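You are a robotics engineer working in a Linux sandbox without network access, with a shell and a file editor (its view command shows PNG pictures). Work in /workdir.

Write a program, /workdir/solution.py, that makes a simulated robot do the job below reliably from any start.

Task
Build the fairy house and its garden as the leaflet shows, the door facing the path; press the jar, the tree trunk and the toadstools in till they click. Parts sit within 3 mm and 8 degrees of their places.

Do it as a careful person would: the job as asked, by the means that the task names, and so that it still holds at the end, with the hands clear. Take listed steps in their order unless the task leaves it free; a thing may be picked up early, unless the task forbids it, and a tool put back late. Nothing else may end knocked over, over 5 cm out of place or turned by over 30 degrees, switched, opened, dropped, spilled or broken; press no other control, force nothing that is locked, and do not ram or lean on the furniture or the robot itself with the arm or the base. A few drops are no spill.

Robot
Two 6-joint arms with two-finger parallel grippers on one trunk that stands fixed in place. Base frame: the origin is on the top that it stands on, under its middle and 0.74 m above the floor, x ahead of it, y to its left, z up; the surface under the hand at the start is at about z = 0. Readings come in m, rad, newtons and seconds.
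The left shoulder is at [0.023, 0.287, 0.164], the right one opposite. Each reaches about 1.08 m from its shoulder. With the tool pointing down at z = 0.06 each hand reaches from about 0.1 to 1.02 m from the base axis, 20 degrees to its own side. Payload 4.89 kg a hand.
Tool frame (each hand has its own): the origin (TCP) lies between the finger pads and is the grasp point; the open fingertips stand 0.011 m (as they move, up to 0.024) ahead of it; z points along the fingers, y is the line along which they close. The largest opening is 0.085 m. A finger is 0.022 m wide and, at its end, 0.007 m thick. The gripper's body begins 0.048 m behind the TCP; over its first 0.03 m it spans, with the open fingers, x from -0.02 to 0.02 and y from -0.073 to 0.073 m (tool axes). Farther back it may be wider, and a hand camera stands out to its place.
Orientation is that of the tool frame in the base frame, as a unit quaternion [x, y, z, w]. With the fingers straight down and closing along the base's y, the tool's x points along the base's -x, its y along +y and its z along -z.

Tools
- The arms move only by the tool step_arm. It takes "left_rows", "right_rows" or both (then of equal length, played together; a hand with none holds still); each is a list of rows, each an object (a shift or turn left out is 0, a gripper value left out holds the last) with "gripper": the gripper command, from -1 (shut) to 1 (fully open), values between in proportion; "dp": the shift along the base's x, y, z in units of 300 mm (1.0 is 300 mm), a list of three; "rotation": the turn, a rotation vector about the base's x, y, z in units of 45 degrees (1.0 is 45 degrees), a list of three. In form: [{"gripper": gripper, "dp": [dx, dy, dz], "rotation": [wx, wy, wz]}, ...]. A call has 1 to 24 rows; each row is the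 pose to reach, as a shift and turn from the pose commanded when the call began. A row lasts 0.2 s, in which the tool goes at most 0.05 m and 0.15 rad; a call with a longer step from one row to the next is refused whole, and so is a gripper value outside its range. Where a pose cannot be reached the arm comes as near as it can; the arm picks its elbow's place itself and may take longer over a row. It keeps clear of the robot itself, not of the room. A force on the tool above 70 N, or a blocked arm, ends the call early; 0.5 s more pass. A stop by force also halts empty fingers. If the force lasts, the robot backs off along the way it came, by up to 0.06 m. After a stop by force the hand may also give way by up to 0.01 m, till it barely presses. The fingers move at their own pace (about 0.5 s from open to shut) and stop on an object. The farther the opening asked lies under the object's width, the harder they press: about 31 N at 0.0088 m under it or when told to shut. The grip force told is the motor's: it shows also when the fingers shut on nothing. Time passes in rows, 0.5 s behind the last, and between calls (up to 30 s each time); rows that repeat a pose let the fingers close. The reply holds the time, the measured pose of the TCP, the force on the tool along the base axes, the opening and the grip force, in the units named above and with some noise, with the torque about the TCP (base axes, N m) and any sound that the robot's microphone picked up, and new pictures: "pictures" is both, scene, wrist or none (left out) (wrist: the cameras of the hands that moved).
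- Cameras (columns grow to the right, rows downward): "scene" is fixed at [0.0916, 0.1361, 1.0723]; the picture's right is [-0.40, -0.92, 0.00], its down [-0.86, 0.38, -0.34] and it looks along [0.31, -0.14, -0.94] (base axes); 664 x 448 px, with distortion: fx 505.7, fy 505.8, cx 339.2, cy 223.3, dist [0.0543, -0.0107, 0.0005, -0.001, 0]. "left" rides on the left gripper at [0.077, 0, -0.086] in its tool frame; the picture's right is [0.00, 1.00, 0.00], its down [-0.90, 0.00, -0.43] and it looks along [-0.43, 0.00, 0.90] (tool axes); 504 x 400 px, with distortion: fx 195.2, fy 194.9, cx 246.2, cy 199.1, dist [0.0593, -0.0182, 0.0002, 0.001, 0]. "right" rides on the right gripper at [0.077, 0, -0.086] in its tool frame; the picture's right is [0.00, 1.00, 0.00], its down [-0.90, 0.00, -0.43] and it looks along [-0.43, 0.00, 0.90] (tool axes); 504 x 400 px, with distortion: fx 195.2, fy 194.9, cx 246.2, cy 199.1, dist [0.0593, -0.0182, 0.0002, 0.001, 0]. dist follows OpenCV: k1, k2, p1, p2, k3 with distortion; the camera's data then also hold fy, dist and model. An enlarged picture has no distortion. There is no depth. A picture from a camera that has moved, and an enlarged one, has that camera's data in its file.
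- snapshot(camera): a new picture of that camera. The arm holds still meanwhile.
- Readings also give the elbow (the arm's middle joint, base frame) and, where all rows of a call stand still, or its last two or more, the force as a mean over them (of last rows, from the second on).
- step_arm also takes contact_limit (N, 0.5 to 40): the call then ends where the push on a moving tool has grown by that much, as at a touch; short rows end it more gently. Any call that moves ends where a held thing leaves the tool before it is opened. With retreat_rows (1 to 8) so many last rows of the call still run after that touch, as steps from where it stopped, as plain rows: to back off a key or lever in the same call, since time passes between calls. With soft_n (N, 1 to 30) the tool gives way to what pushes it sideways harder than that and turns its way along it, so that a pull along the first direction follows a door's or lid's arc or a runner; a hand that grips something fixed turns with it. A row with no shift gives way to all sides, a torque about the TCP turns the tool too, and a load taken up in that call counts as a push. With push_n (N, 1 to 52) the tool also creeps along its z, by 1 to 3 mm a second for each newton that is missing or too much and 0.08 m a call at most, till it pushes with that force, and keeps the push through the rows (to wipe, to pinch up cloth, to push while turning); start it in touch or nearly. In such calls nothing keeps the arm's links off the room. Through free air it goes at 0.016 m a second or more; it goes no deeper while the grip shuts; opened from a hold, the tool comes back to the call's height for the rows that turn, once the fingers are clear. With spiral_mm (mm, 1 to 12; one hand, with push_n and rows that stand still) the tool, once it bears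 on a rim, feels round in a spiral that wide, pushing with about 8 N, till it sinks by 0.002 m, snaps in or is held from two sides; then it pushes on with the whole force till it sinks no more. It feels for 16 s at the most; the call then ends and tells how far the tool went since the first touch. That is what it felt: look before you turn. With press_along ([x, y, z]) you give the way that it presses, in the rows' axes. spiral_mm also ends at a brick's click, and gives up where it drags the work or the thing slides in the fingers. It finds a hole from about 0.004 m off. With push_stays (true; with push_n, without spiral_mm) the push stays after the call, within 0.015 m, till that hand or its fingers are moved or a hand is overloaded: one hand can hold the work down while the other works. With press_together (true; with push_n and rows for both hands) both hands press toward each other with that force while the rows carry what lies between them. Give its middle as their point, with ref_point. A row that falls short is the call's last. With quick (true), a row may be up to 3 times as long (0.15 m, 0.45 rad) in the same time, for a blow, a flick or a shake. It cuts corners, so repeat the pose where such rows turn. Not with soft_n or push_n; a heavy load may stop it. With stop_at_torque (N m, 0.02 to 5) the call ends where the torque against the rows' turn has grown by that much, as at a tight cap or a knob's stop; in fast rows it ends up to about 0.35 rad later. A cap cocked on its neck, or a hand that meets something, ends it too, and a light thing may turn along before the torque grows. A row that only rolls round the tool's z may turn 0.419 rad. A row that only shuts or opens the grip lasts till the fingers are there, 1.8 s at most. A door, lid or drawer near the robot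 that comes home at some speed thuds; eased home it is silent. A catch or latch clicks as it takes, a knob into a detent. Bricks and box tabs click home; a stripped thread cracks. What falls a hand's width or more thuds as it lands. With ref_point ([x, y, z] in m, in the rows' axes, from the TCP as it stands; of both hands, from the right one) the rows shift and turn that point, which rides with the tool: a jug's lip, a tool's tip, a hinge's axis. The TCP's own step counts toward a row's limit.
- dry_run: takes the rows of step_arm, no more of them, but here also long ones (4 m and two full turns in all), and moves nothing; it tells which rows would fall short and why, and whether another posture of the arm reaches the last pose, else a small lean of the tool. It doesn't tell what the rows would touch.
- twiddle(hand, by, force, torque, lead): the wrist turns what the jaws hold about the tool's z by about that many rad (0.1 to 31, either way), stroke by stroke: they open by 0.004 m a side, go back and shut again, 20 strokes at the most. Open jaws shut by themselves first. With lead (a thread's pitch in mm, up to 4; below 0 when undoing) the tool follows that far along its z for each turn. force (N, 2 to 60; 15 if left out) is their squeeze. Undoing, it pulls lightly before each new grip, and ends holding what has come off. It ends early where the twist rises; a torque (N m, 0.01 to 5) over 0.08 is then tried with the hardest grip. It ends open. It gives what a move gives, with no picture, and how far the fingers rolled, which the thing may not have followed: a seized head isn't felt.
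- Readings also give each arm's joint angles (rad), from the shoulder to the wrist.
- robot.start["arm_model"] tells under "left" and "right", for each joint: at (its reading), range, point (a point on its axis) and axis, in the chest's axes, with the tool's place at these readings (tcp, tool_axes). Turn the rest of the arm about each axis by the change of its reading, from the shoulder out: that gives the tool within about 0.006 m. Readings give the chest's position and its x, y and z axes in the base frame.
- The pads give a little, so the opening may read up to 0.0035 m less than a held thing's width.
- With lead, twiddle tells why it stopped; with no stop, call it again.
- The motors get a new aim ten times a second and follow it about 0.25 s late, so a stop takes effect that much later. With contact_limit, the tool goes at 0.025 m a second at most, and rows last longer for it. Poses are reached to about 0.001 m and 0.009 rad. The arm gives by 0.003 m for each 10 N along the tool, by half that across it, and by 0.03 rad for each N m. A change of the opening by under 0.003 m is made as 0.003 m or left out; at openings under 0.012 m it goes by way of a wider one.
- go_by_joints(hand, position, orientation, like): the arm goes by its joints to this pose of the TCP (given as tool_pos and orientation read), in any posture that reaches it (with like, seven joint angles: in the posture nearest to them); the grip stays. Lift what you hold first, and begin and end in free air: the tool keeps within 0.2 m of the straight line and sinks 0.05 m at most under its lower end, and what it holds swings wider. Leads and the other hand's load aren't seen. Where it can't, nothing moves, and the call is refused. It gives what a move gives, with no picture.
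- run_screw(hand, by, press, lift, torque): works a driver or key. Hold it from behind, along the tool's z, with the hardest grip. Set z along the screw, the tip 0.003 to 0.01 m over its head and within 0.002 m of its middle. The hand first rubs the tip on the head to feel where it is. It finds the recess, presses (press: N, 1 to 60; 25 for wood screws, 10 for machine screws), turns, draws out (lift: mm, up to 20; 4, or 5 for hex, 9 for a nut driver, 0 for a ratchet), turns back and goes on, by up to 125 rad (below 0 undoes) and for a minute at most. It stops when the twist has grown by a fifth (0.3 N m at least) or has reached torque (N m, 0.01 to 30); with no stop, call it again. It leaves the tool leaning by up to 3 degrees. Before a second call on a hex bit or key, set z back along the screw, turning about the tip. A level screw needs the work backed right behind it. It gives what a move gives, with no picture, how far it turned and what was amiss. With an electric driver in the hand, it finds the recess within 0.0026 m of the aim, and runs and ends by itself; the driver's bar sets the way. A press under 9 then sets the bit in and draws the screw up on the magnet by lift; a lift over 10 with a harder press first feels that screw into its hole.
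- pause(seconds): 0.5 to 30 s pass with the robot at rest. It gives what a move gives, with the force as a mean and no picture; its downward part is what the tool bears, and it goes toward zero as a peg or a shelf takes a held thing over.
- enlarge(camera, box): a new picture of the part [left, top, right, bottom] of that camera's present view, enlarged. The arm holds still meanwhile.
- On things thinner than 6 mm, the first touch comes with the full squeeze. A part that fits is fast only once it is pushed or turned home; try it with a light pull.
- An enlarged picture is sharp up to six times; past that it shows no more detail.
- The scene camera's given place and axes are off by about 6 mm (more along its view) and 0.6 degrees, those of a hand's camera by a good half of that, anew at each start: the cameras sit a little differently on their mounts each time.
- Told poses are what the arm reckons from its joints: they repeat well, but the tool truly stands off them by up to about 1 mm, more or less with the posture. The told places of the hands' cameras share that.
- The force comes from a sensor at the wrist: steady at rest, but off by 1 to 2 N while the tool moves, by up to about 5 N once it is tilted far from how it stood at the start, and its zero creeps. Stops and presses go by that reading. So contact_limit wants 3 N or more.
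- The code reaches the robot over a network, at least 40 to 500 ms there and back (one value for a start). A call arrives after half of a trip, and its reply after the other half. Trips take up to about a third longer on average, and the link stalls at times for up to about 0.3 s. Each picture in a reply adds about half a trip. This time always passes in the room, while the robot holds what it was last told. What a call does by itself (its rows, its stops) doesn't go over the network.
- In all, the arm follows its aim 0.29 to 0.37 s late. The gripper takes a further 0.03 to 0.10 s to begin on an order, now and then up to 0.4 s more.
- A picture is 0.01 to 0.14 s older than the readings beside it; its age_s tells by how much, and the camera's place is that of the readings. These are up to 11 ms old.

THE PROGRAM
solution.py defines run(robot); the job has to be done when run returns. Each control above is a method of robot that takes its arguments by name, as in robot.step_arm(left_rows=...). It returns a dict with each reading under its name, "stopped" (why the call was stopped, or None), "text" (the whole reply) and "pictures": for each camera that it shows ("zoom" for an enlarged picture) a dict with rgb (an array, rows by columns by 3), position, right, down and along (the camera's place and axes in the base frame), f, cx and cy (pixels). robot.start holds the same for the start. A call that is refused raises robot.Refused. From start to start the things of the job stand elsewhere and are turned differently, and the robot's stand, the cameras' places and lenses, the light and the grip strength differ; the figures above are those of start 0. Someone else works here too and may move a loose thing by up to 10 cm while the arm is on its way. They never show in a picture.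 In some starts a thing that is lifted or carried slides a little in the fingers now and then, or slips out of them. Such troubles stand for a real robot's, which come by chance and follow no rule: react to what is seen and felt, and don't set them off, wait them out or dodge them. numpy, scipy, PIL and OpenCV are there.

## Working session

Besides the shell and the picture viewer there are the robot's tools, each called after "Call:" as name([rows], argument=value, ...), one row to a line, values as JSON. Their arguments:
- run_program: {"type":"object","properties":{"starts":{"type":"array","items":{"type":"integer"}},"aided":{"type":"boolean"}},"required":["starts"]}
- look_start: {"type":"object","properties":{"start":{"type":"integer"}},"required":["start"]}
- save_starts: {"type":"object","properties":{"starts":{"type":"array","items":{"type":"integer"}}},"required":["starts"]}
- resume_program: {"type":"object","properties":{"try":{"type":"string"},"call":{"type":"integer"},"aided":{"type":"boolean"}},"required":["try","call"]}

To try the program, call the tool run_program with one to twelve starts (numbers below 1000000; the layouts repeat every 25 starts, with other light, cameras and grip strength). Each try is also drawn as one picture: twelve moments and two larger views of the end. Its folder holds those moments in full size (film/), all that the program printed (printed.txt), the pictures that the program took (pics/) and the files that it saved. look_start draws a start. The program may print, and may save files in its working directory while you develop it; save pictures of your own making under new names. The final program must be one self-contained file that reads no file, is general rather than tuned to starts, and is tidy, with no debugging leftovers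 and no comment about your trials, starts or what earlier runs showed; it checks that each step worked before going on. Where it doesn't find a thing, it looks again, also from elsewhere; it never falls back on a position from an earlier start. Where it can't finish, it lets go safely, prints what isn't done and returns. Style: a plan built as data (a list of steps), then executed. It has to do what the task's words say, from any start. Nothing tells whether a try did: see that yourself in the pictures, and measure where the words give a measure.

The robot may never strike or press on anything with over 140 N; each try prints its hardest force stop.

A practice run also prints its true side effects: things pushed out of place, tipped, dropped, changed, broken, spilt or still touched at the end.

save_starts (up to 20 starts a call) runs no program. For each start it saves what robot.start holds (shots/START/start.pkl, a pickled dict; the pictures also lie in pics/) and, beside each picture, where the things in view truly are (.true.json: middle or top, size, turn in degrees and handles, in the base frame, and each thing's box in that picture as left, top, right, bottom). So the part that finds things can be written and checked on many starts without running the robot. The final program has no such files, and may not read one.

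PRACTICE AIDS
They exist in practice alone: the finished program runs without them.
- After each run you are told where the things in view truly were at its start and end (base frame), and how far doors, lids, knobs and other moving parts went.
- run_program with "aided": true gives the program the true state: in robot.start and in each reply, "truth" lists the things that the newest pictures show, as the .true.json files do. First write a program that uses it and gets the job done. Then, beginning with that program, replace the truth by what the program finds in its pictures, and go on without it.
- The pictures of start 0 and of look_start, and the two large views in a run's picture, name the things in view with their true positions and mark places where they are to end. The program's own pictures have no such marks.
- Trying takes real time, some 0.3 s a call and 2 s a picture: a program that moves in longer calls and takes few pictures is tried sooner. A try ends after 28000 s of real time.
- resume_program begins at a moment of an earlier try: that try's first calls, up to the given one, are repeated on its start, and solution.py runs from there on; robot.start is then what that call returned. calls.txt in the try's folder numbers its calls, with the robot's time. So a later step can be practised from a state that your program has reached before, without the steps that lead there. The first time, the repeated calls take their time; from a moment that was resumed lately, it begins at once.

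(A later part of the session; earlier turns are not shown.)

```bash
cd /workdir; for n in 0 5 8 9; do echo == $n; awk '/BUILT tree trunk/{f=1} /inspect/{print; f=0} f' runs/015_start$n/log.txt | grep  "press\|push_n\|BUILT\|lower short [2-9]\|lower short 1[0-9]\|  !\|inspect" | cut -c8-170 | sed 's/the commanded pose.*//; s/cpu.*//' | tr '\n' ';' | cut -c1-2300; echo; done
```

```text
== 0
BUILT tree trunk [0.3, 1.4, 0.6] 0.0 ;  lower short 4.7;  press 9 3.7: 98.3 98.2/-0,1,5 97.9/0,0,10 97.9/-0,0,1 drift [0.6, 0.0];  press 17 3.3: 97.9 97.9/-1,1,8 97.5/-0,1,11 96.0/-1,1,14 95.7/-1,1,16 95.2/0,2,18 95.2/-0,0,1 drift [0.0, 0.1];BUILT tree crown [0.5, 1.5, 0.7] 0.0 ;  lower short 2.0;BUILT bird [-0.0, 2.2, 0.3] 0.6 ;  ! track the roof is not where it was;  ! pick_up the roof is not where it was;BUILT roof [0.1, 0.1, 0.4] 0.0 ;  lower short 12.3;  press 9 11.3: 168.2 168.1/-0,-0,8 167.9/-1,-1,15 168.2/-0,0,3 drift [-0.1, 0.1];   #571 {'push_n': 9.0, 'spiral_mm': 4} [446.6, -4.2, 156.4] [-0.6, -1.8, 1.2] 0.0157  in row 5 (left hand): it sank and bears again, or is held from two sides; th;BUILT chimney pot [-0.2, -0.0, 0.6] 0.0 ;  lower short 12.9;  press 9 11.9: 72.7 70.4/0,0,0 68.6/0,0,0 65.5/-3,1,2 63.5/-0,-0,2 63.5/-2,0,9 63.5/-3,1,12 63.5/0,-1,1 drift [-0.4, 0.1];BUILT left side fence [-0.2, 0.1, -1.7] 0.3 ;  lower short 10.6;  press 9 9.6: 71.1 70.6/-1,0,4 66.2/-1,-0,1 64.2/-0,0,1 61.7/-3,0,2 61.3/-2,0,5 61.4/-1,0,1 drift [-0.7, 0.1];BUILT left front fence [0.1, 0.2, 0.7] 0.3 ;  lower short 10.9;  press 9 9.9: 71.1 70.6/-2,-0,5 66.1/-1,0,0 64.5/-3,1,2 61.9/-2,-1,2 61.1/-5,1,6 61.1/-3,1,1 drift [-0.4, 0.0];BUILT right front fence [0.0, -0.1, -0.3] 0.1 ;BUILT right side fence [-0.5, 0.0, 0.5] 0.4 ;BUILT arch [-0.7, -0.3, -0.7] 0.3 ;inspect ['jar'];

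== 5
BUILT tree trunk [-0.6, -0.1, 0.3] 0.0 ;BUILT tree crown [-0.3, -0.1, 0.4] 0.0 ;BUILT bird [-0.1, 0.2, 0.4] 0.4 ;BUILT roof [-0.1, 0.5, -0.5] 0.0 ;BUILT chimney pot [-0.1, 1.1, 0.7] 0.0 ;  lower short 9.8;  press 9 8.8: 70.0 68.0/0,-0,0 65.3/0,-2,1 62.7/0,-1,1 61.3/-0,-1,3 61.2/-1,-4,10 61.3/0,-0,1 drift [0.0, -0.4];BUILT left side fence [0.6, 0.1, 0.3] 0.3 ;  lower short 2.1;BUILT left front fence [0.1, 0.1, 0.2] 0.5 ;BUILT right front fence [-0.2, -0.7, 0.4] 0.1 ;  lower short 9.4;  press 9 8.4: 70.2 68.2/1,0,1 65.9/0,-0,0 63.3/0,-2,1 61.6/1,-4,2 61.9/4,-3,-1 drift [-0.1, 0.1];BUILT right side fence [-0.3, -0.1, 0.2] 0.1 ;  lower short 2.0;BUILT arch [-0.1, 0.1, -0.2] 0.6 ;inspect [];

== 8
BUILT tree trunk [0.6, -0.2, 0.6] 0.0 ;  lower short 2.4;BUILT tree crown [0.9, 0.7, 0.6] 0.0 ;  lower short 2.0;BUILT bird [1.2, -0.3, 0.5] 1.1 ;BUILT roof [0.3, 0.5, -0.1] 0.0 ;  lower short 10.6;  press 9 9.6: 171.7 169.8/-0,-1,1 167.1/-0,-1,1 165.2/-0,-1,1 162.6/0,-1,3 161.6/-2,-1,9 161.9/-1,-2,2 drift [0.0, -1.1];BUILT chimney pot [0.5, 0.9, -0.3] 0.0 ;  lower short 10.3;  press 9 9.3: 70.4 68.7/-0,1,-0 66.6/-0,0,-0 63.7/-0,-0,0 62.0/-2,2,2 61.9/-2,-1,7 61.9/-0,-1,10 62.1/-1,3,-2 drift [0.3, -0.3];BUILT left side fence [-0.3, -0.2, 0.6] 0.3 ;  lower short 2.8;BUILT left front fence [-0.3, 0.3, 1.1] 0.1 ;BUILT right front fence [-0.3, -0.6, 1.1] 0.1 ;BUILT right side fence [-0.0, 0.1, 0.4] 0.4 ;  lower short 2.9;BUILT arch [-0.4, -0.7, 0.0] 0.0 ;inspect ['jar'];

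== 9
BUILT tree trunk [0.3, 0.2, 0.5] 0.0 ;  lower short 2.0;BUILT tree crown [1.0, -0.7, 1.2] 0.0 ;BUILT bird [1.1, -0.6, 0.5] 1.1 ;BUILT roof [-0.9, 0.0, 0.2] 0.0 ;BUILT chimney pot [-1.4, -0.3, 0.9] 0.0 ;  lower short 2.4;BUILT left side fence [-0.5, -0.1, 0.3] 0.1 ;BUILT left front fence [-0.3, -0.4, 0.7] 0.1 ;  lower short 10.3;  press 9 9.3: 70.0 68.8/2,0,2 65.5/1,-0,0 62.8/0,0,0 61.6/-0,-0,3 61.6/-2,-2,9 61.6/2,1,0 drift [-0.2, -0.1];BUILT right front fence [-0.6, -0.7, 0.2] 0.1 ;  lower short 11.7;  press 9 10.7: 69.5 69.3/-2,1,7 68.7/-2,2,9 69.0/-0,0,0 drift [-0.5, 0.9];   #569 {'push_n': 9.0, 'spiral_mm': 4} [369.3, -164.8, 59.0] [2.2, 1.0, 2.6] 0.0064  in row 5 (right hand): it sank and bears again, or is held from two sides; th;BUILT right side fence [-0.5, 0.1, 0.2] 0.7 ;BUILT arch [-0.7, -0.7, 0.3] 0.4 ;inspect ['tree trunk'];BUILT tree trunk [-0.1, 0.2, 0.5] 0.0 ;
```

```bash
cd /workdir; for n in 0 2 5 8 9; do echo == $n; awk '/BUILT candle/{f=1} /BUILT back red/{print; f=0} f' runs/015_start$n/log.txt | grep  "press\|push_n\|BUILT\|lower short [3-9]\|lower short 1[0-9]\|  !\|PRESS" | cut -c8-250 | sed 's/the commanded pose.*//; s/cpu.*//; s/drift.*//; s#/-\?[0-9]*,-\?[0-9]*,#/#g; s/  */ /g' | tr '\n' ';' | cut -c1-1700; echo; done
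```

```text
== 0
BUILT candle [-0.3, 0.1, -0.8] 0.0 ; press 40 3.5: 97.9 97.8/5 97.7/10 97.6/17 96.1/18 SNAP 96.1/1 ;BUILT jar [-0.4, -0.1, 0.3] 1.0 ; lower short 10.6; press 9 9.6: 68.7 67.6/2 64.9/4 64.2/6 63.5/9 63.3/10 63.3/1 ; press 40 7.2: 63.3 63.3/5 63.3/10 59.1/6 SNAP 59.0/9 59.0/0 ;BUILT yellow toadstool [-0.3, -0.5, 1.0] 0.0 ; lower short 15.1; press 9 14.1: 69.2 69.1/6 69.1/11 69.2/1 ; #215 {'push_n': 9.0, 'spiral_mm': 4} [404.8, -52.6, 58.1] [0.4, 0.4, 1.4] 0.0251 in row 5 (right hand): it sank and bears again, or is held from two sides; the commanded pos ['the right tool went since the first touch: [-0.0007, -0.0042, -; press 40 6.0: 58.1 58.2/6 57.7/13 53.7/10 SNAP 53.8/1 ;BUILT front red toadstool [0.4, -0.8, 1.2] 0.0 ; lower short 12.5; press 9 11.5: 65.7 65.2/4 62.8/5 60.9/6 60.0/9 58.9/11 59.0/3 ; press 40 7.8: 59.0 58.9/7 58.7/12 55.2/11 SNAP 55.3/1 ;BUILT back red toadstool [0.3, -0.9, 0.3] 0.0 ;

== 2
BUILT candle [0.3, 0.6, -0.5] 0.0 ; lower short 8.0; press 40 4.1: 98.2 98.0/6 97.8/11 97.6/18 96.5/22 SNAP 96.5/2 ;BUILT jar [0.2, 0.9, 0.2] 5.2 ; lower short 9.4; press 9 8.4: 65.5 64.9/5 63.3/5 62.0/9 62.0/0 ; press 40 7.9: 62.0 62.0/5 61.7/11 57.3/9 SNAP 57.3/2 ;BUILT yellow toadstool [-0.1, 0.6, 0.6] 0.0 ; lower short 9.5; press 9 8.5: 65.8 66.1/5 64.3/6 63.5/10 64.2/0 ; press 40 9.9: 64.2 64.2/7 63.1/10 59.8/6 SNAP 58.7/9 58.7/1 ;BUILT front red toadstool [-0.3, 0.1, 1.0] 0.0 ; lower short 9.0; press 9 8.0: 63.5 62.8/4 60.8/6 59.7/9 59.8/1 ; press 40 7.3: 59.8 59.7/6 59.2/11 55.4/8 SNAP 55.3/10 55.4/1 ;BUILT back red toadstool [1.1, -0.1, 0.6] 0.0 ;

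== 5
BUILT candle [-0.1, 0.8, -0.1] 0.0 ; lower short 9.7; press 9 8.7: 105.1 102.9/0 100.3/0 99.2/3 99.0/9 99.2/2 ; press 40 5.8: 99.2 99.1/6 98.9/11 98.4/18 96.9/20 SNAP 96.9/2 ;BUILT jar [-0.5, 0.0, 0.3] 1.6 ; lower short 11.4; press 9 10.4: 70.2 70.1/4 67.9/5 65.8/6 65.4/7 64.7/9 64.8/1 ; press 40 8.0: 64.8 64.8/4 64.5/10 60.7/6 SNAP 60.2/10 60.2/-0 ;BUILT yellow toadstool [0.2, -0.1, 0.4] 0.0 ; lower short 12.1; press 9 11.1: 69.7 68.5/4 66.4/6 65.7/8 65.3/9 65.2/3 ; press 40 9.6: 65.2 65.2/8 64.4/11 60.7/8 SNAP 60.6/12 60.6/3 ;BUILT front red toadstool [0.3, -0.3, 1.4] 0.0 ; lower short 6.4; press 9 5.4: 66.9 66.9/2 65.5/6 64.8/9 64.6/9 65.2/-0 ; press 40 6.7: 65.2 65.5/5 64.7/9 63.8/12 60.0/9 SNAP 60.0/10 60.1/-2 ;BUILT back red toadstool [-0.1, -0.0, 0.9] 0.0 ;

== 8
BUILT candle [0.4, -0.2, -0.1] 0.0 ; lower short 9.6; press 9 8.6: 104.4 102.4/1 100.4/1 100.0/7 99.7/9 99.7/11 100.2/0 ; press 40 7.4: 100.2 99.9/5 99.7/11 99.4/16 98.5/21 SNAP 98.5/2 ;BUILT jar [-0.2, 1.0, 0.3] 1.1 ; lower short 11.6; press 9 10.6: 68.6 67.4/2 65.6/5 63.9/6 62.7/9 62.5/10 62.5/2 ; press 40 7.5: 62.5 62.5/7 62.2/11 60.0/10 58.4/11 SNAP 58.5/0 ;BUILT yellow toadstool [0.4, 0.1, 0.6] 0.0 ; lower short 10.9; press 9 9.9: 66.5 65.5/3 63.8/5 61.8/6 61.0/9 61.0/1 ; press 40 7.4: 61.0 61.0/6 60.3/12 56.6/7 SNAP 56.5/10 56.6/1 ;BUILT front red toadstool [-0.2, -0.4, 1.3] 0.0 ; lower short 11.3; press 9 10.3: 64.5 64.5/6 64.4/12 64.5/1 ; #359 {'push_n': 9.0, 'spiral_mm': 4} [442.6, 60.6, 57.7] [1.5, 0.3, 2.0] 0.0257 in row 5 (left hand): it sank and bears again, or is held from two sides; ; press 40 6.5: 57.7 57.7/7 57.0/14 53.3/10 SNAP 53.3/1 ;BUILT back red toadstool [0.1, 0.8, 0.9] 0.0 ;

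== 9
BUILT candle [-0.5, -0.5, -0.1] 0.0 ; press 40 4.7: 98.6 98.6/6 98.4/13 98.4/17 97.2/19 SNAP 97.2/2 ;PRESS jar; press 40 12.0: 124.5 124.2/5 124.1/10 124.1/18 124.1/21 124.0/28 124.0/32 124.0/40 124.0/41 124.0/2 ;BUILT jar [-0.0, -0.6, 0.3] 0.6 ; lower short 9.1; lower short 13.0; press 9 12.0: 66.2 66.2/5 66.1/10 65.9/-0 ; #241 {'push_n': 9.0, 'spiral_mm': 4} [328.9, -8.8, 59.5] [-1.2, 0.7, -0.9] 0.026 in row 5 (right hand): it sank and bears again, or is held from two sides; the commanded pos ['the right tool went since the first touch: [-0.0007, -0.0002, -; press 40 8.3: 59.5 59.5/6 58.9/12 55.1/9 SNAP 55.1/10 55.1/0 ;BUILT yellow toadstool [-0.3, 0.3, 1.0] 0.0 ; lower short 11.5; press 9 10.5: 69.2 68.2/2 65.5/4 64.5/7 63.7/10 63.7/1 ; press 40 8.0: 63.7 63.7/6 63.2/12 59.7/7 SNAP 59.5/10 59.5/1 ;BUILT front red toadstool [0.2, 0.0, 1.2] 0.0 ; lower short 10.1; press 9 9.1: 66.5 65.3/5 63.1/6 62.3/9 62.3/1 ; press 40 7.9: 62.3 62.3/8 61.5/12 57.8/9 SNAP 57.9/2 ;BUILT back red toadstool [-0.2, -0.2, 0.7] 0.0 ;
```

```bash
cd /workdir; ls; ls src dev; wc -l src/*; cat build.sh
```

```text
__pycache__
build.sh
dev
pics
runs
shots
solution.py
src
start0
dev:
a.png
b.png
e1.py
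e2.py
e3.py
e4.py
e5.py
e6.py
e7.py
e8.py
f1.py
f1.txt
f2.txt
fake.py
fits.pkl
fk
fk0.txt
fk1.txt
kin0.py
load.py
m0.png
mont.py
p1.py
rec.py
rect.py
s1.py
s10.py
s11.py
s12.py
s13.py
s14.py
s15.py
s16.py
s17.py
s2.py
s3.py
s4.py
s5.py
s6.py
s7.py
s8.py
s9.py
shapefit.py
show.py
t1.py
t2.py
t3.py
t4.py
tb.pkl
v1.py
v2.py
xlib.py

src:
00_head.py
10_shapes.py
20_arm.py
30_room.py
40_motion.py
45_colour.py
50_view.py
55_fit.py
60_search.py
65_label.py
70_find.py
75_grasp.py
80_handle.py
90_plan.py
   81 src/00_head.py
  155 src/10_shapes.py
  114 src/20_arm.py
  152 src/30_room.py
  169 src/40_motion.py
   32 src/45_colour.py
  115 src/50_view.py
  123 src/55_fit.py
  191 src/60_search.py
   45 src/65_label.py
  190 src/70_find.py
  166 src/75_grasp.py
  165 src/80_handle.py
  113 src/90_plan.py
 1811 total
#!/bin/bash
# build.sh [extra files...] : concatenates the modules
cd /workdir; cat src/*.py "$@" > solution.py; python3 -m py_compile solution.py && wc -l solution.py
```

```bash
cd /workdir; cat src/00_head.py src/10_shapes.py
```

```text
"""Builds the fairy house and its garden in the leaflet's order.

Every part has a shape model.  The hand cameras fit these models to pictures, a planner
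chooses a hand and a grasp that suit both the place where a part lies and its seat, and
each step is looked at afterwards and repeated until the part sits where it should.
Lengths are in metres, except in the tables that say millimetres; poses are 4x4 matrices.
"""
from collections import namedtuple
from contextlib import suppress
from dataclasses import dataclass, replace
from functools import cached_property, lru_cache
from itertools import islice, product

import cv2
import numpy as np
from numpy.linalg import inv, norm
from scipy import fft
from scipy.spatial import ConvexHull
from scipy.spatial.transform import Rotation

MM = 0.001
UP = np.array([0.0, 0.0, 1.0])


class Setback(Exception):
    """An action did not work out; the caller looks again and tries anew."""


# ---------------------------------------------------------------- geometry

def shift(x=0.0, y=0.0, z=0.0):
    pose = np.eye(4)
    pose[:3, 3] = x, y, z
    return pose


@lru_cache(maxsize=4096)
def turn(axis, degrees):
    pose = np.eye(4)
    pose[:3, :3] = Rotation.from_euler(axis, degrees, degrees=True).as_matrix()
    return pose


def twist(vector):
    """The pose for a shift (first three numbers) and a rotation vector (last three)."""
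    pose = shift(*vector[:3])
    pose[:3, :3] = cv2.Rodrigues(np.array(vector[3:], float))[0]
    return pose


def moved(pose, points):
    return points @ np.swapaxes(pose[..., :3, :3], -1, -2) + pose[..., None, :3, 3]


def gap(start, end):
    """The shift and the rotation vector, in base axes, that lead from one pose to another."""
    return end[:3, 3] - start[:3, 3], Rotation.from_matrix(end[:3, :3] @ start[:3, :3].T).as_rotvec()


def unit(vectors):
    return vectors / np.maximum(norm(vectors, axis=-1, keepdims=True), 1e-12)


def angle(a, b):
    return np.degrees(np.arccos(np.clip(np.sum(unit(a) * unit(b), axis=-1), -1, 1)))


def heading(vector):
    return float(np.degrees(np.arctan2(vector[1], vector[0])))


def direction(azimuth, lean):
    """The unit vector that leans away from the vertical towards an azimuth."""
    return (turn("z", azimuth) @ turn("y", lean))[:3, 2]


def tool_facing(yaw, pitch=0.0):
    """Fingers down, then leant about the closing line, then turned about the vertical."""
    return turn("z", yaw) @ turn("y", 180 + pitch)


# ---------------------------------------------------------------- shapes (millimetres)

@dataclass(eq=False)
class Piece:
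    """A convex piece of one colour.  A piece with `faces` is a print on a surface that faces that way."""
    colour: str
    points: np.ndarray
    faces: np.ndarray = None

    @cached_property
    def planes(self):
        return np.unique(ConvexHull(self.points).equations.round(7), axis=0)

    @cached_property
    def middle(self):
        return (self.points.min(axis=0) + self.points.max(axis=0)) / 2

    @cached_property
    def size(self):
        return np.ptp(self.points, axis=0).max()

    def contains(self, points, slack=0.0):
        return (points @ self.planes[:, :3].T + self.planes[:, 3] < slack).all(axis=-1)


def circle(count):
    angles = np.arange(count) * 2 * np.pi / count
    return np.c_[np.cos(angles), np.sin(angles)]


def lathe(colour, *profile, at=(0, 0)):
    """A solid of revolution from (radius, height) pairs."""
    rim = circle(48 if max(profile)[0] > 12 else 24)
    return Piece(colour, np.vstack([np.c_[at + r * rim, np.full(len(rim), h)] for r, h in profile]) * MM)


def arc(radius, height, middle, start=-90, end=90):
    """The (radius, height) pairs along an ellipse, between two latitudes."""
    return [(radius * np.cos(a), middle + height * np.sin(a)) for a in np.radians(np.linspace(start, end, 11))]


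def solid(colour, corners):
    return Piece(colour, np.array(list(corners), float) * MM)


def picket(x):
    outline = [(-3.6, 11), (3.6, 11), (3.6, 39), (0, 44), (-3.6, 39)]
    return solid("white", [(x + across, y, z) for across, z in outline for y in (-3.15, 3.15)])


def plate(colour, length, width, height, corner):
    rim = corner * circle(32)
    rim += np.sign(rim + 1e-6) * [length / 2 - corner, width / 2 - corner]
    return solid(colour, [(*p, z) for p in rim for z in (0, height)])


def spot(colour, radii, height, at=(0, 0), faces=UP):
    return Piece(colour, np.c_[at + circle(48) * radii, np.full(48, height)] * MM, faces)


def peg(radius, x=0):
    return lathe("peg", (radius - 0.8, 0), (radius, 1), (radius, 11), at=(x, 0))


def toadstool(colour):
    return [peg(4), lathe("cream", (6.6, 11), (5.6, 28.6)),
            lathe(colour, (12.6, 28.6), (13.05, 31.5), (12, 35.3), (10.1, 38.6), (7, 41.1), (3, 42.3))]


def hoop(radius, height, tube):
    """A half ring of tube that stands in the x-z plane."""
    rings = [moved(shift(z=height) @ turn("y", -a), np.insert(tube * circle(16) + (radius, 0), 2, 0, axis=1))
             for a in range(0, 181, 20)]
    return [Piece("pink", np.vstack(pair) * MM) for pair in zip(rings, rings[1:])]


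STOOL_SEATS = [(-58, -22), (58, -22), (78, 53)]
TRUNK_SEAT, RING = (-86, 54), (0, 30)
SMALL_HOLES = [(s * x, y) for s in (-1, 1) for x, y in [(17, -68), (50, -68), (94, -68), (107, -36), (107, 8)]]
TAIL = solid("blue", [(x, y, z + d) for x in (-2.9, 2.9) for y, z in ((5, 18), (12.9, 22.7)) for d in (-1, 1)])

SHAPES = {
    "slab": [plate("lawn", 240, 170, 22, 12.7)]
            + [spot("white", (9.35, 6.1), 22.5, (2 * (i % 2) - 1, -7 - 14 * i)) for i in range(6)]
            + [spot("dark", 3.5, 22, at) for at in SMALL_HOLES]
            + [spot("dark", 4.5, 22, at) for at in STOOL_SEATS + [TRUNK_SEAT]]
            + [lathe("wood", (28.8, 22), (28.8, 32), at=RING), spot("dark", 25.5, 32, RING), spot("wood", 21.5, 32, RING)],
    "board": [plate("wood", 200, 240, 18, 6)],
    "leaflet": [solid("paper", [(x, y, z) for x in (-210, 210) for y, z in ((0, 0), (135, 265), (140, 263), (5, 0))])],
    "candle": [lathe("white", (17.9, 0), (17.9, 17.5), (17, 19)),
               lathe("yellow", (3, 19), (4.3, 23.5), (3.2, 30.5), (0.3, 37.5))],
    "jar": [lathe("cream", (29, 15), (29, 75.5)), spot("white", 29, 75.5), spot("white", 29, 15, faces=-UP),
            lathe("glass", (25, 0), (25, 15)), lathe("glass", (29, 75.5), (27, 78))],
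    "yellow toadstool": toadstool("yellow"),
    "red toadstool": toadstool("red"),
    "trunk": [peg(4), lathe("bark", (8.5, 11), (6.5, 51)), lathe("peg", (3, 51), (3, 70), (2.2, 71))],
    "crown": [lathe("leaf", *arc(21.4, 22.9, 19, -56, 56)), spot("dark", 3.4, 38), spot("dark", 3.4, 0, faces=-UP)],
    "bird": [peg(3), lathe("blue", (4.8, 11), (7.3, 14), (8.15, 18), (7.2, 22), (4.8, 25.2)),
             lathe("blue", *arc(5.55, 5.55, 28.5), at=(0, -1.9)), TAIL,
             solid("yellow", [(0, -11.7, 28.7)] + [(x, -5.5, 28.7 + z) for x, z in 2.2 * circle(8)])],
    "roof": [lathe("red", (43.1, 0), (42.2, 5), (39.7, 10), (36, 16), (31, 22), (24, 27), (14, 31), (8, 33)),
             lathe("grey", (10.5, 31), (10.5, 50)), spot("dark", 3.4, 50)],
    "pot": [peg(3), lathe("clay", (7.5, 11), (6.8, 26)), lathe("clay", (8, 26), (8, 30)), spot("grey", 5.5, 30)],
    "fence": [peg(3, -22), peg(3, 22)] + [picket(x) for x in range(-22, 23, 11)]
             + [solid("white", product((-29, 29), (-2, 2), (h - 2, h + 2))) for h in (19.8, 33)],
    "arch": [peg(3, -17), peg(3, 17)] + hoop(17, 47.7, 4.3)
            + [lathe("pink", (4.3, 11), (4.3, 47.7), at=(x, 0)) for x in (-17, 17)],
}
SUPPORTS = ("slab", "board", "leaflet")
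PEG_LENGTH = 0.011


@dataclass(eq=False)
class Thing:
    name: str
    kind: str
    pose: np.ndarray = None         # None while it is not known, or the thing is in a hand
    lost_at: np.ndarray = None
    built: bool = False
    clicked: bool = False
    facing_known: bool = True

    @property
    def pieces(self):
        return SHAPES[self.kind]

    @cached_property
    def points(self):
        return np.vstack([piece.points for piece in self.pieces])

    @cached_property
    def middle(self):
        return (self.points.min(axis=0) + self.points.max(axis=0)) / 2

    @cached_property
    def radius(self):
        return norm(self.points - self.middle, axis=1).max()

    @property
    def centre(self):
        return moved(self.pose, self.middle)[0]

    @property
    def top(self):
        return moved(self.pose, self.points[:, 2].max() * UP)[0]

    def upright(self, pose):
        """The pose with a slight lean taken out."""
        axis = pose[:3, 2] * np.sign(pose[2, 2])
        if angle(axis, UP) > 7:
            return pose
        middle = shift(*moved(pose, self.middle)[0])
        return middle @ twist(np.r_[0, 0, 0, np.cross(axis, UP)]) @ inv(middle) @ pose
```

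```bash
cd /workdir; cat src/70_find.py src/75_grasp.py
```

```text
# ---------------------------------------------------------------- keeping track of the things

SURE, LIKELY = 0.5, 0.34                 # scores of a match
SIDES = {"left": 1, "right": -1}
TABLE_MIDDLE = np.array([0.4, 0.05, 0.0])
MOUNT_PLAY = np.array([0.003] * 3 + [0.006] * 3)
LEVEL_NUDGE = np.array([0.003, 0.003, 1e-4, 1e-6, 1e-6, 0.03])
SLIDE = np.array([0.003, 0.0003, 0.003, 0.015, 0.15, 0.03])
SEARCH_ORDER = ["roof", "crown", "arch", "trunk", "pot", "bird", "yellow toadstool", "red toadstool", "jar", "candle", "fence"]


class Finder:
    """Keeps the poses of the things in the room up to date."""

    def __init__(self, eyes):
        self.eyes, self.arms, self.room = eyes, eyes.arms, eyes.room

    def hand_for(self, place):
        beside = place[1] - (TABLE_MIDDLE if self.room.slab.pose is None else self.room.slab.centre)[1]
        return self.arms.active if self.arms.active and abs(beside) < 0.13 else "left" if beside >= 0 else "right"

    def sweep(self, place, radius, distance, count, taken=(), **wishes):
        """Pictures of a place from several sides."""
        views = []
        for _ in range(count):
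            views.append(self.eyes.look(self.hand_for(place), place, radius, distance, taken=[*taken, *views], **wishes))
        return views

    def find_support(self, thing, views, place, span):
        others = [other for other in self.room.known(thing) if not other.built]
        match = pinpoint(thing, best_views(views, place, 5), others, place, span, Relief([]), 2)
        if match.score > LIKELY:
            self.move(thing, match.pose)
        return match.score > LIKELY

    def move(self, thing, pose):
        """Notes a new pose; what is built on the slab goes with it."""
        for part in self.room.parts:
            if thing is self.room.slab and part.built:
                part.pose = pose @ inv(thing.pose) @ part.pose
        thing.pose = pose

    def find_slab(self):
        """Finds the slab and the leaflet from high up."""
        views, slab = [], self.room.slab
        for across in (0, 0.12, -0.12):
            views += self.sweep(TABLE_MIDDLE + (0, across, 0), 0.34, 0.42, 2, views, lean=14)
            if (self.find_support(slab, views, TABLE_MIDDLE, 0.24)
                    and self.find_support(self.room.leaflet, views, slab.centre + (0.2, 0, 0), 0.2)):
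                return views
        raise Setback("the slab and the leaflet are not to be seen")

    def check_slab(self):
        """Measures the slab's pose anew, and gives the pictures."""
        slab = self.room.slab
        views = self.sweep(slab.centre + 0.02 * UP, 0.15, 0.32, 3)
        fit = refine(slab, slab.pose, views, self.room.known(slab), FLATLY)
        if fit.support > 0.45:
            self.move(slab, fit.pose)
        elif not self.find_support(slab, views, slab.centre, 0.13):
            raise Setback("the slab is not to be seen")
        return views

    def calibrate(self, hand):
        """Measures how a camera sits on its hand, from pictures of the slab with the hand turned several ways."""
        slab, views = self.room.slab, []
        for yaw, azimuth in ((-70, 90), (0, 180), (70, 270), (0, 0)):
            tools = np.array([shift(*(slab.centre + distance * direction(azimuth, lean))) @ tool_facing(yaw + 25 * SIDES[hand])
                              @ shift(*-CAMERA[:3, 3]) for lean in (14, 0) for distance in (0.27, 0.31)])
            for tool in tools[self.room.aloft(hand, tools, WIDEST, spare=SPARE)][:1]:
                self.arms.go(hand, tool)
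                views.append(self.eyes.shoot(hand, slab.centre, 0.13))
        if len(views) < 2 or not self.find_support(slab, views, slab.centre, 0.04):
            raise Setback("the slab is not where it was")
        fit = refine(slab, slab.pose, views, [], FLATLY, reaches=(7, 6, 4, 3, 2, 1.2, 0.8, 0.8), mount_leeway=MOUNT_PLAY)
        if fit.support < 0.45:
            raise Setback("the pictures of the slab do not agree")
        slab.pose, self.eyes.mounts[hand] = fit.pose, self.eyes.mounts[hand] @ fit.mount
        return views

    def map_the_table(self):
        """Finds the slab, the leaflet, the two boards and all parts."""
        views, slab, beside = self.find_slab(), self.room.slab, {}
        for hand, side in SIDES.items():
            views += self.calibrate(hand)
            beside[hand] = slab.centre + (-0.03, 0.27 * side, 0)
            views += self.sweep(beside[hand], 0.2, 0.38, 3)
        views += self.sweep(slab.centre, 0.2, 0.38, 2)
        for view in views:
            view.camera = view.told @ self.eyes.mounts[view.hand]
        self.room.leaflet.pose = refine(self.room.leaflet, self.room.leaflet.pose, views, [slab], FLATLY, reaches=(8, 5, 3, 2)).pose
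        for hand, place in beside.items():
            board = self.room.things[hand + " board"]
            if not (self.find_support(board, views, place, 0.15)
                    or self.find_support(board, self.sweep(place, 0.3, 0.42, 3, views), place, 0.25)):
                raise Setback(f"the {board.name} is not to be seen")
        self.search(views, slab.centre, 0.6)
        self.search_everywhere(views)

    def search(self, views, place, span):
        """Looks for the missing parts in some pictures, and goes closer where these leave a doubt."""
        for least in (SURE, LIKELY):
            for kind in SEARCH_ORDER:
                wanted = [part for part in self.room.missing() if part.kind == kind]
                for hunch in hunches(wanted[0], views, self.room.known(), place, span, 3 + 2 * len(wanted)) if wanted else ():
                    match = pinpoint(wanted[0], best_views(views, hunch), self.room.known(), hunch, 0.027, self.room.ground(), 2)
                    if match.score > least:
                        wanted[0].pose = match.pose
                        if least == SURE or self.examine(wanted[0]):
                            wanted.pop(0)
                    if not wanted:
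                        break

    def search_everywhere(self, taken=()):
        for ahead, across in product((0.05, -0.13), (-0.2, -0.4, 0, 0.2, 0.4)):
            if self.room.missing():
                place = self.room.slab.centre + (ahead, across, 0)
                with suppress(Setback):
                    self.search(self.sweep(place, 0.15, 0.32, 3, taken), place, 0.2)

    def examine(self, thing):
        """Looks closely at a part where it is thought to be, and tells whether it is there."""
        place, others, jar = thing.centre, self.room.known(thing), thing.kind == "jar"
        guesses = [thing.pose @ turn("z", roll) for roll in (range(0, 360, 30) if thing.kind == "bird" else ROUND)]
        views = []

        def look(count):
            views.extend(self.sweep(place, thing.radius + 0.022, 0.22, count, views, thing=thing, lean=45 if jar else 27))

        for count in (2, 1):
            look(count)
            match = pinpoint(thing, views, others, place, 0.02, self.room.ground(), guesses=guesses)
            if not 0.25 < match.score < SURE + 0.05:
                break
        if match.score < LIKELY + 0.06:
            thing.pose, thing.lost_at = None, place
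            return False
        pose = thing.upright(match.pose)
        if jar:
            pose = max(pose, pose @ UPENDED, key=lambda way: stonework(way, views))
            while (door := door_turn(pose, views)) is None and pose[2, 2] > 0.99 and len(views) < 6:
                look(1)
            thing.facing_known = door is not None and pose[2, 2] > 0.99
            pose = pose @ turn("z", door or 0)
        thing.pose = pose
        return True

    def look_round(self, place):
        """Checks the loose parts near a place, and searches there for those that are missing."""
        views = self.sweep(place, 0.15, 0.32, 3)
        doubtful = {part: part.pose for part in self.room.parts
                    if part.pose is not None and not part.built and len(near := best_views(views, part.centre)) > 1
                    and agreement(part, part.pose, near, self.room.known(part)) < 0.25}
        for part in doubtful:
            part.pose = None
        self.search(views, place, 0.22)
        for part, pose in doubtful.items():
            part.pose = pose if part.pose is None else part.pose

    def locate(self, thing):
        """Measures a part's pose, searching ever wider if it is not where it was."""
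        for search in (lambda: None, lambda: self.look_round(thing.lost_at), self.search_everywhere):
            if thing.pose is None and thing.lost_at is None:
                thing.lost_at = self.room.slab.centre
            search()
            if thing.pose is not None and self.examine(thing):
                return
        raise Setback(f"the {thing.name} is not to be seen")

    def track(self, thing, hand, place, radius, held=()):
        """Corrects a thing's place by a picture from where the hand is."""
        view = self.eyes.shoot(hand, place, radius)
        others = [*self.room.known(thing), *held]
        fit = refine(thing, thing.pose, [view], others, LEVEL_NUDGE, reaches=(3, 2, 1.2, 0.8, 0.8))
        if fit.support < 0.35 or norm(moved(fit.pose, thing.middle)[0] - thing.centre) > 0.004:
            raise Setback(f"the {thing.name} is not where it was")
        self.move(thing, fit.pose)

    def in_hand(self, thing, hand, grip):
        """The tool's pose in the frame of the part that it holds, which may have slid from `grip`."""
        tool = self.arms.tool(hand)
        pose = tool @ inv(grip)
        view = self.eyes.shoot(hand, moved(pose, thing.middle)[0], thing.radius + 0.012)
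        pads = tool @ shift(z=fingertip(view.opening) - 0.007)
        fit = refine(thing, pose, [view], self.room.known(), SLIDE, pads, reaches=(4, 3, 2, 1.2, 0.8, 0.6))
        if fit.support < 0.35:
            raise Setback(f"the {thing.name} has slid in the fingers")
        return inv(fit.pose) @ tool


# ---------------------------------------------------------------- choosing grasps

# A grip: the height on the part's axis that the pads close on and the part's width there (millimetres), the turns
# of the closing line about that axis (None for any), the most pitch, how little it is liked, and its shift sideways.
Grip = namedtuple("Grip", "height width turns pitch cost aside", defaults=(None, 140, 0, 0))


def bird_grip(yaw):
    """A grip on the bird's body; at some turns the pads meet its beak and its tail."""
    across = Thing("bird", "bird").points @ turn("z", yaw)[:3, 1] / MM
    return Grip(18.3, np.ptp(across), (yaw,), cost=(np.ptp(across) - 16.3) / 2, aside=(across.min() + across.max()) / 2)


ANY_TURN = range(0, 360, 15)
GRIPS = {
    "candle": [Grip(13, 35.8)],
    "jar": [Grip(62, 58, pitch=60), Grip(46, 58, cost=0.2)],
    "yellow toadstool": [Grip(31, 26)],
    "red toadstool": [Grip(31, 26)],
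    "trunk": [Grip(42, 14.3), Grip(28, 15.5, cost=0.5)],
    "crown": [Grip(19, 42.8)],
    "bird": [bird_grip(yaw) for yaw in ANY_TURN],
    "roof": [Grip(43, 21, pitch=15)],
    "pot": [Grip(26, 16)],
    "fence": [Grip(32, 6.3, (0, 180), pitch=30), Grip(27, 58, (90, 270), cost=1)],
    "arch": [Grip(62, 8.6, (0, 180), pitch=30), Grip(38, 42.6, (90, 270), cost=1)],
}
DEPTHS = {7: 0, 10: 0.1, 4.5: 0.6, 3: 1.5}           # how far the fingertips reach past the grip, and the cost
OFFSETS = {0: 0, -4: 0.4, 4: 0.4, -7: 1.2, 7: 1.2}   # how far the grip lies off the pads' middle, and the cost
LYING = {"jar": 90, "yellow toadstool": 73, "red toadstool": 73, "trunk": 88, "pot": 86, "candle": 90}
SLACK, MOST_LEAN, MOST_SLANT = 0.004, 92, 0.45
SHORT_DROPS = (0.003, 0.006)

# Tool poses in the part's frame, their costs, the part's width between the pads, and whether that is exact.
Family = namedtuple("Family", "tools costs width exact")
Move = namedtuple("Move", "cost hand grip family pick_opening end put_opening")


def closing_turns(pose, choice):
    """The turns about a part's axis, out of a choice or else any, at which the closing line lies about level."""
    up = pose[2, :3]
    turns = (heading(up) if norm(up[:2]) > 0.01 else 0) + np.array(ANY_TURN) if choice is None else choice
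    return [yaw for yaw in turns if abs(up @ turn("z", yaw)[:3, 1]) < (0.06 if choice is None else MOST_SLANT)]


def grasps(thing, pose):
    """The families of exact grasps for a part in a pose."""
    for grip in GRIPS[thing.kind]:
        turns = closing_turns(pose, grip.turns)
        pitches = [pitch for pitch in np.arange(-135, 136, 7.5) if abs(pitch) <= grip.pitch]
        tip = fingertip(grip.width * MM)
        aims = np.array([shift(z=grip.height * MM) @ tool_facing(yaw, pitch) for yaw in turns for pitch in pitches])
        nudges = np.array([shift(offset * MM, grip.aside * MM, depth * MM - tip) for depth in DEPTHS for offset in OFFSETS])
        costs = grip.cost + np.add.outer([*DEPTHS.values()], [*OFFSETS.values()]).ravel()
        if len(aims):
            yield Family((aims[:, None] @ nudges).reshape(-1, 4, 4), np.tile(costs, len(aims)), grip.width * MM, True)


def pinches(thing, pose):
    """The families of rough grasps from above, at any turn, for getting a part out of a tight place."""
    lowest = moved(pose, thing.points)[:, 2].min()
    sites = moved(pose, np.outer([*{grip.height * MM for grip in GRIPS[thing.kind]}, thing.middle[2]], UP))
    tools, costs = [], []
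    for site, pitch, x, y in product(sites, (0, -20, 20, -38, 38), (0, -6, 6), (0, -3, 3, -6, 6)):
        sin, cos = np.sin(np.radians(pitch)), np.cos(np.radians(pitch))
        depth = min(7, ((site[2] - lowest) / MM - 2 + x * sin - 11 * abs(sin)) / cos)
        nudge = shift(x * MM, y * MM, depth * MM - fingertip(0.01))
        for yaw in ANY_TURN if depth > 2 else ():
            tools.append(inv(pose) @ shift(*site) @ tool_facing(yaw, pitch) @ nudge)
            costs.append(abs(x) / 6 + abs(y) / 12 + (7 - depth) / 4)
    for width in (0.014, 0.022, 0.03, 0.038, 0.046, 0.056, 0.068, 0.08):
        if tools and width < 2 * thing.radius + 0.008:
            yield Family(np.array(tools), np.array(costs) + 15 * width, width, False)


def lean_cost(ups, tools):
    """The cost of each tool pose (rows) for each way that may be up in the part's frame (columns)."""
    lean, sideways = np.degrees(np.arccos(np.clip(-tools[:, :3, 2] @ ups.T, -1, 1))), np.abs(tools[:, :3, 1] @ ups.T)
    return np.where((lean < MOST_LEAN) & (sideways < MOST_SLANT), 0.5 * (lean / 30) ** 2 + 10 * sideways, np.inf)


def tightness(room):
    return np.interp(room, (0, *FINGER_ROOM), (1e3, 2, 0.8, 0.3, 0))


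class Planner:
    """Chooses a hand and a grasp.  With some `whim` it tries other choices than last time."""

    def __init__(self, arms):
        self.arms, self.room = arms, arms.room
        self.random = np.random.default_rng(0)
        self.whim = 0.0

    def best_move(self, thing, start, ends, families):
        """The best way of taking a part from one pose to any of some others; None if there is none."""
        best, ends = None, np.array(ends).reshape(-1, 4, 4)
        ups, which = np.unique(ends[:, 2, :3].round(4), axis=0, return_inverse=True)
        for family in families if len(ends) else ():
            costs = family.costs + self.whim * self.random.random(len(family.costs))
            costs = costs[:, None] + lean_cost(start[None, 2, :3], family.tools) + lean_cost(ups, family.tools)
            least = costs.min(axis=1)
            costs[costs > least[:, None] + 2] = np.inf
            order = np.argsort(least)[:np.isfinite(least).sum()]
            for batch, hand in product(np.array_split(order, len(order) * max(len(ends) // max(len(ups), 1), 8) // 1500 + 1), PARKED):
                if len(batch) == 0 or best and least[batch[0]] + 0.3 > best.cost:
                    break
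                move = self.best_of(thing, hand, start, ends, family, family.tools[batch], costs[batch][:, which.ravel()])
                best = move if move and (best is None or move.cost < best.cost) else best
        return best

    def best_of(self, thing, hand, start, ends, family, grips, costs):
        opening = family.width + SLACK
        pick_room = self.room.finger_room(hand, start @ grips, opening, thing if family.exact else None)
        rows, columns = np.nonzero(np.isfinite(costs) & (pick_room > 0)[:, None])
        if len(rows) == 0:
            return None
        puts = ends[columns] @ grips[rows]
        put_room = self.room.finger_room(hand, puts, opening, thing)
        first, last = joints_for(hand, start @ grips[rows]), joints_for(hand, puts)
        effort = np.nan_to_num(0.15 * norm(last - first, axis=1) + 0.02 * (first[:, 5] ** 2 + last[:, 5] ** 2))
        total = costs[rows, columns] + tightness(pick_room[rows]) + tightness(put_room) + effort + 0.2 * (hand != self.arms.active)
        best = total.argmin()
        if put_room[best] == 0:
            return None
        pick_opening, put_opening = (min(opening + room, WIDEST) for room in (pick_room[rows[best]], put_room[best]))
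        return Move(total[best], hand, grips[rows[best]], family, pick_opening, ends[columns[best]], put_opening)

    def rests(self, thing, attitudes, turns=range(0, 360, 30)):
        """Poses in which a part rests on a free spot in one of these attitudes."""
        centred = [shift(*-moved(attitude, thing.middle)[0]) @ attitude for attitude in attitudes]
        resting = [shift(z=-moved(attitude, thing.points)[:, 2].min()) @ attitude for attitude in centred]
        return [shift(*spot) @ turn("z", yaw) @ attitude
                for spot in self.room.free_spots(thing, 6) for yaw in turns for attitude in resting]

    def finishing_move(self, thing, start, goals):
        """The move to a goal, or else to just above it; the bird may also go in facing another way."""
        choices = [goals, *([shift(z=drop) @ goal for goal in goals] for drop in SHORT_DROPS)]
        if thing.kind == "bird":
            choices += [[ends[0] @ turn("z", yaw) for yaw in ANY_TURN] for ends in choices]
        moves = (self.best_move(thing, start, ends, grasps(thing, start)) for ends in choices)
        return next(filter(None, moves), None)

    def detour(self, thing, goals, stops, families):
        """The move to one of the stops from which a finishing move is possible."""
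        for _ in range(10):
            move = self.best_move(thing, thing.pose, stops, families)
            if move is None or self.finishing_move(thing, move.end, goals):
                return move
            stops = [stop for stop in stops if norm(stop[:3, 2:] - move.end[:3, 2:]) > MM]
        return None

    def plan(self, thing, goals):
        """The move to a goal or, failing that, to a pose from which there is a better way on."""
        if move := self.finishing_move(thing, thing.pose, goals):
            return move
        exact, rough = list(grasps(thing, thing.pose)), list(pinches(thing, thing.pose))
        rolls = closing_turns(thing.pose, None) if thing.kind in LYING else ()
        lying = self.rests(thing, [turn("y", -LYING[thing.kind]) @ turn("z", -roll) for roll in rolls])
        elsewhere = self.rests(thing, [thing.pose], range(0, 360, 60))
        move = (self.detour(thing, goals, lying or elsewhere, exact) or self.detour(thing, goals, elsewhere, rough)
                or self.best_move(thing, thing.pose, elsewhere, exact + rough))
        if move is None:
            raise Setback(f"the fingers cannot get at the {thing.name}")
        return move
```

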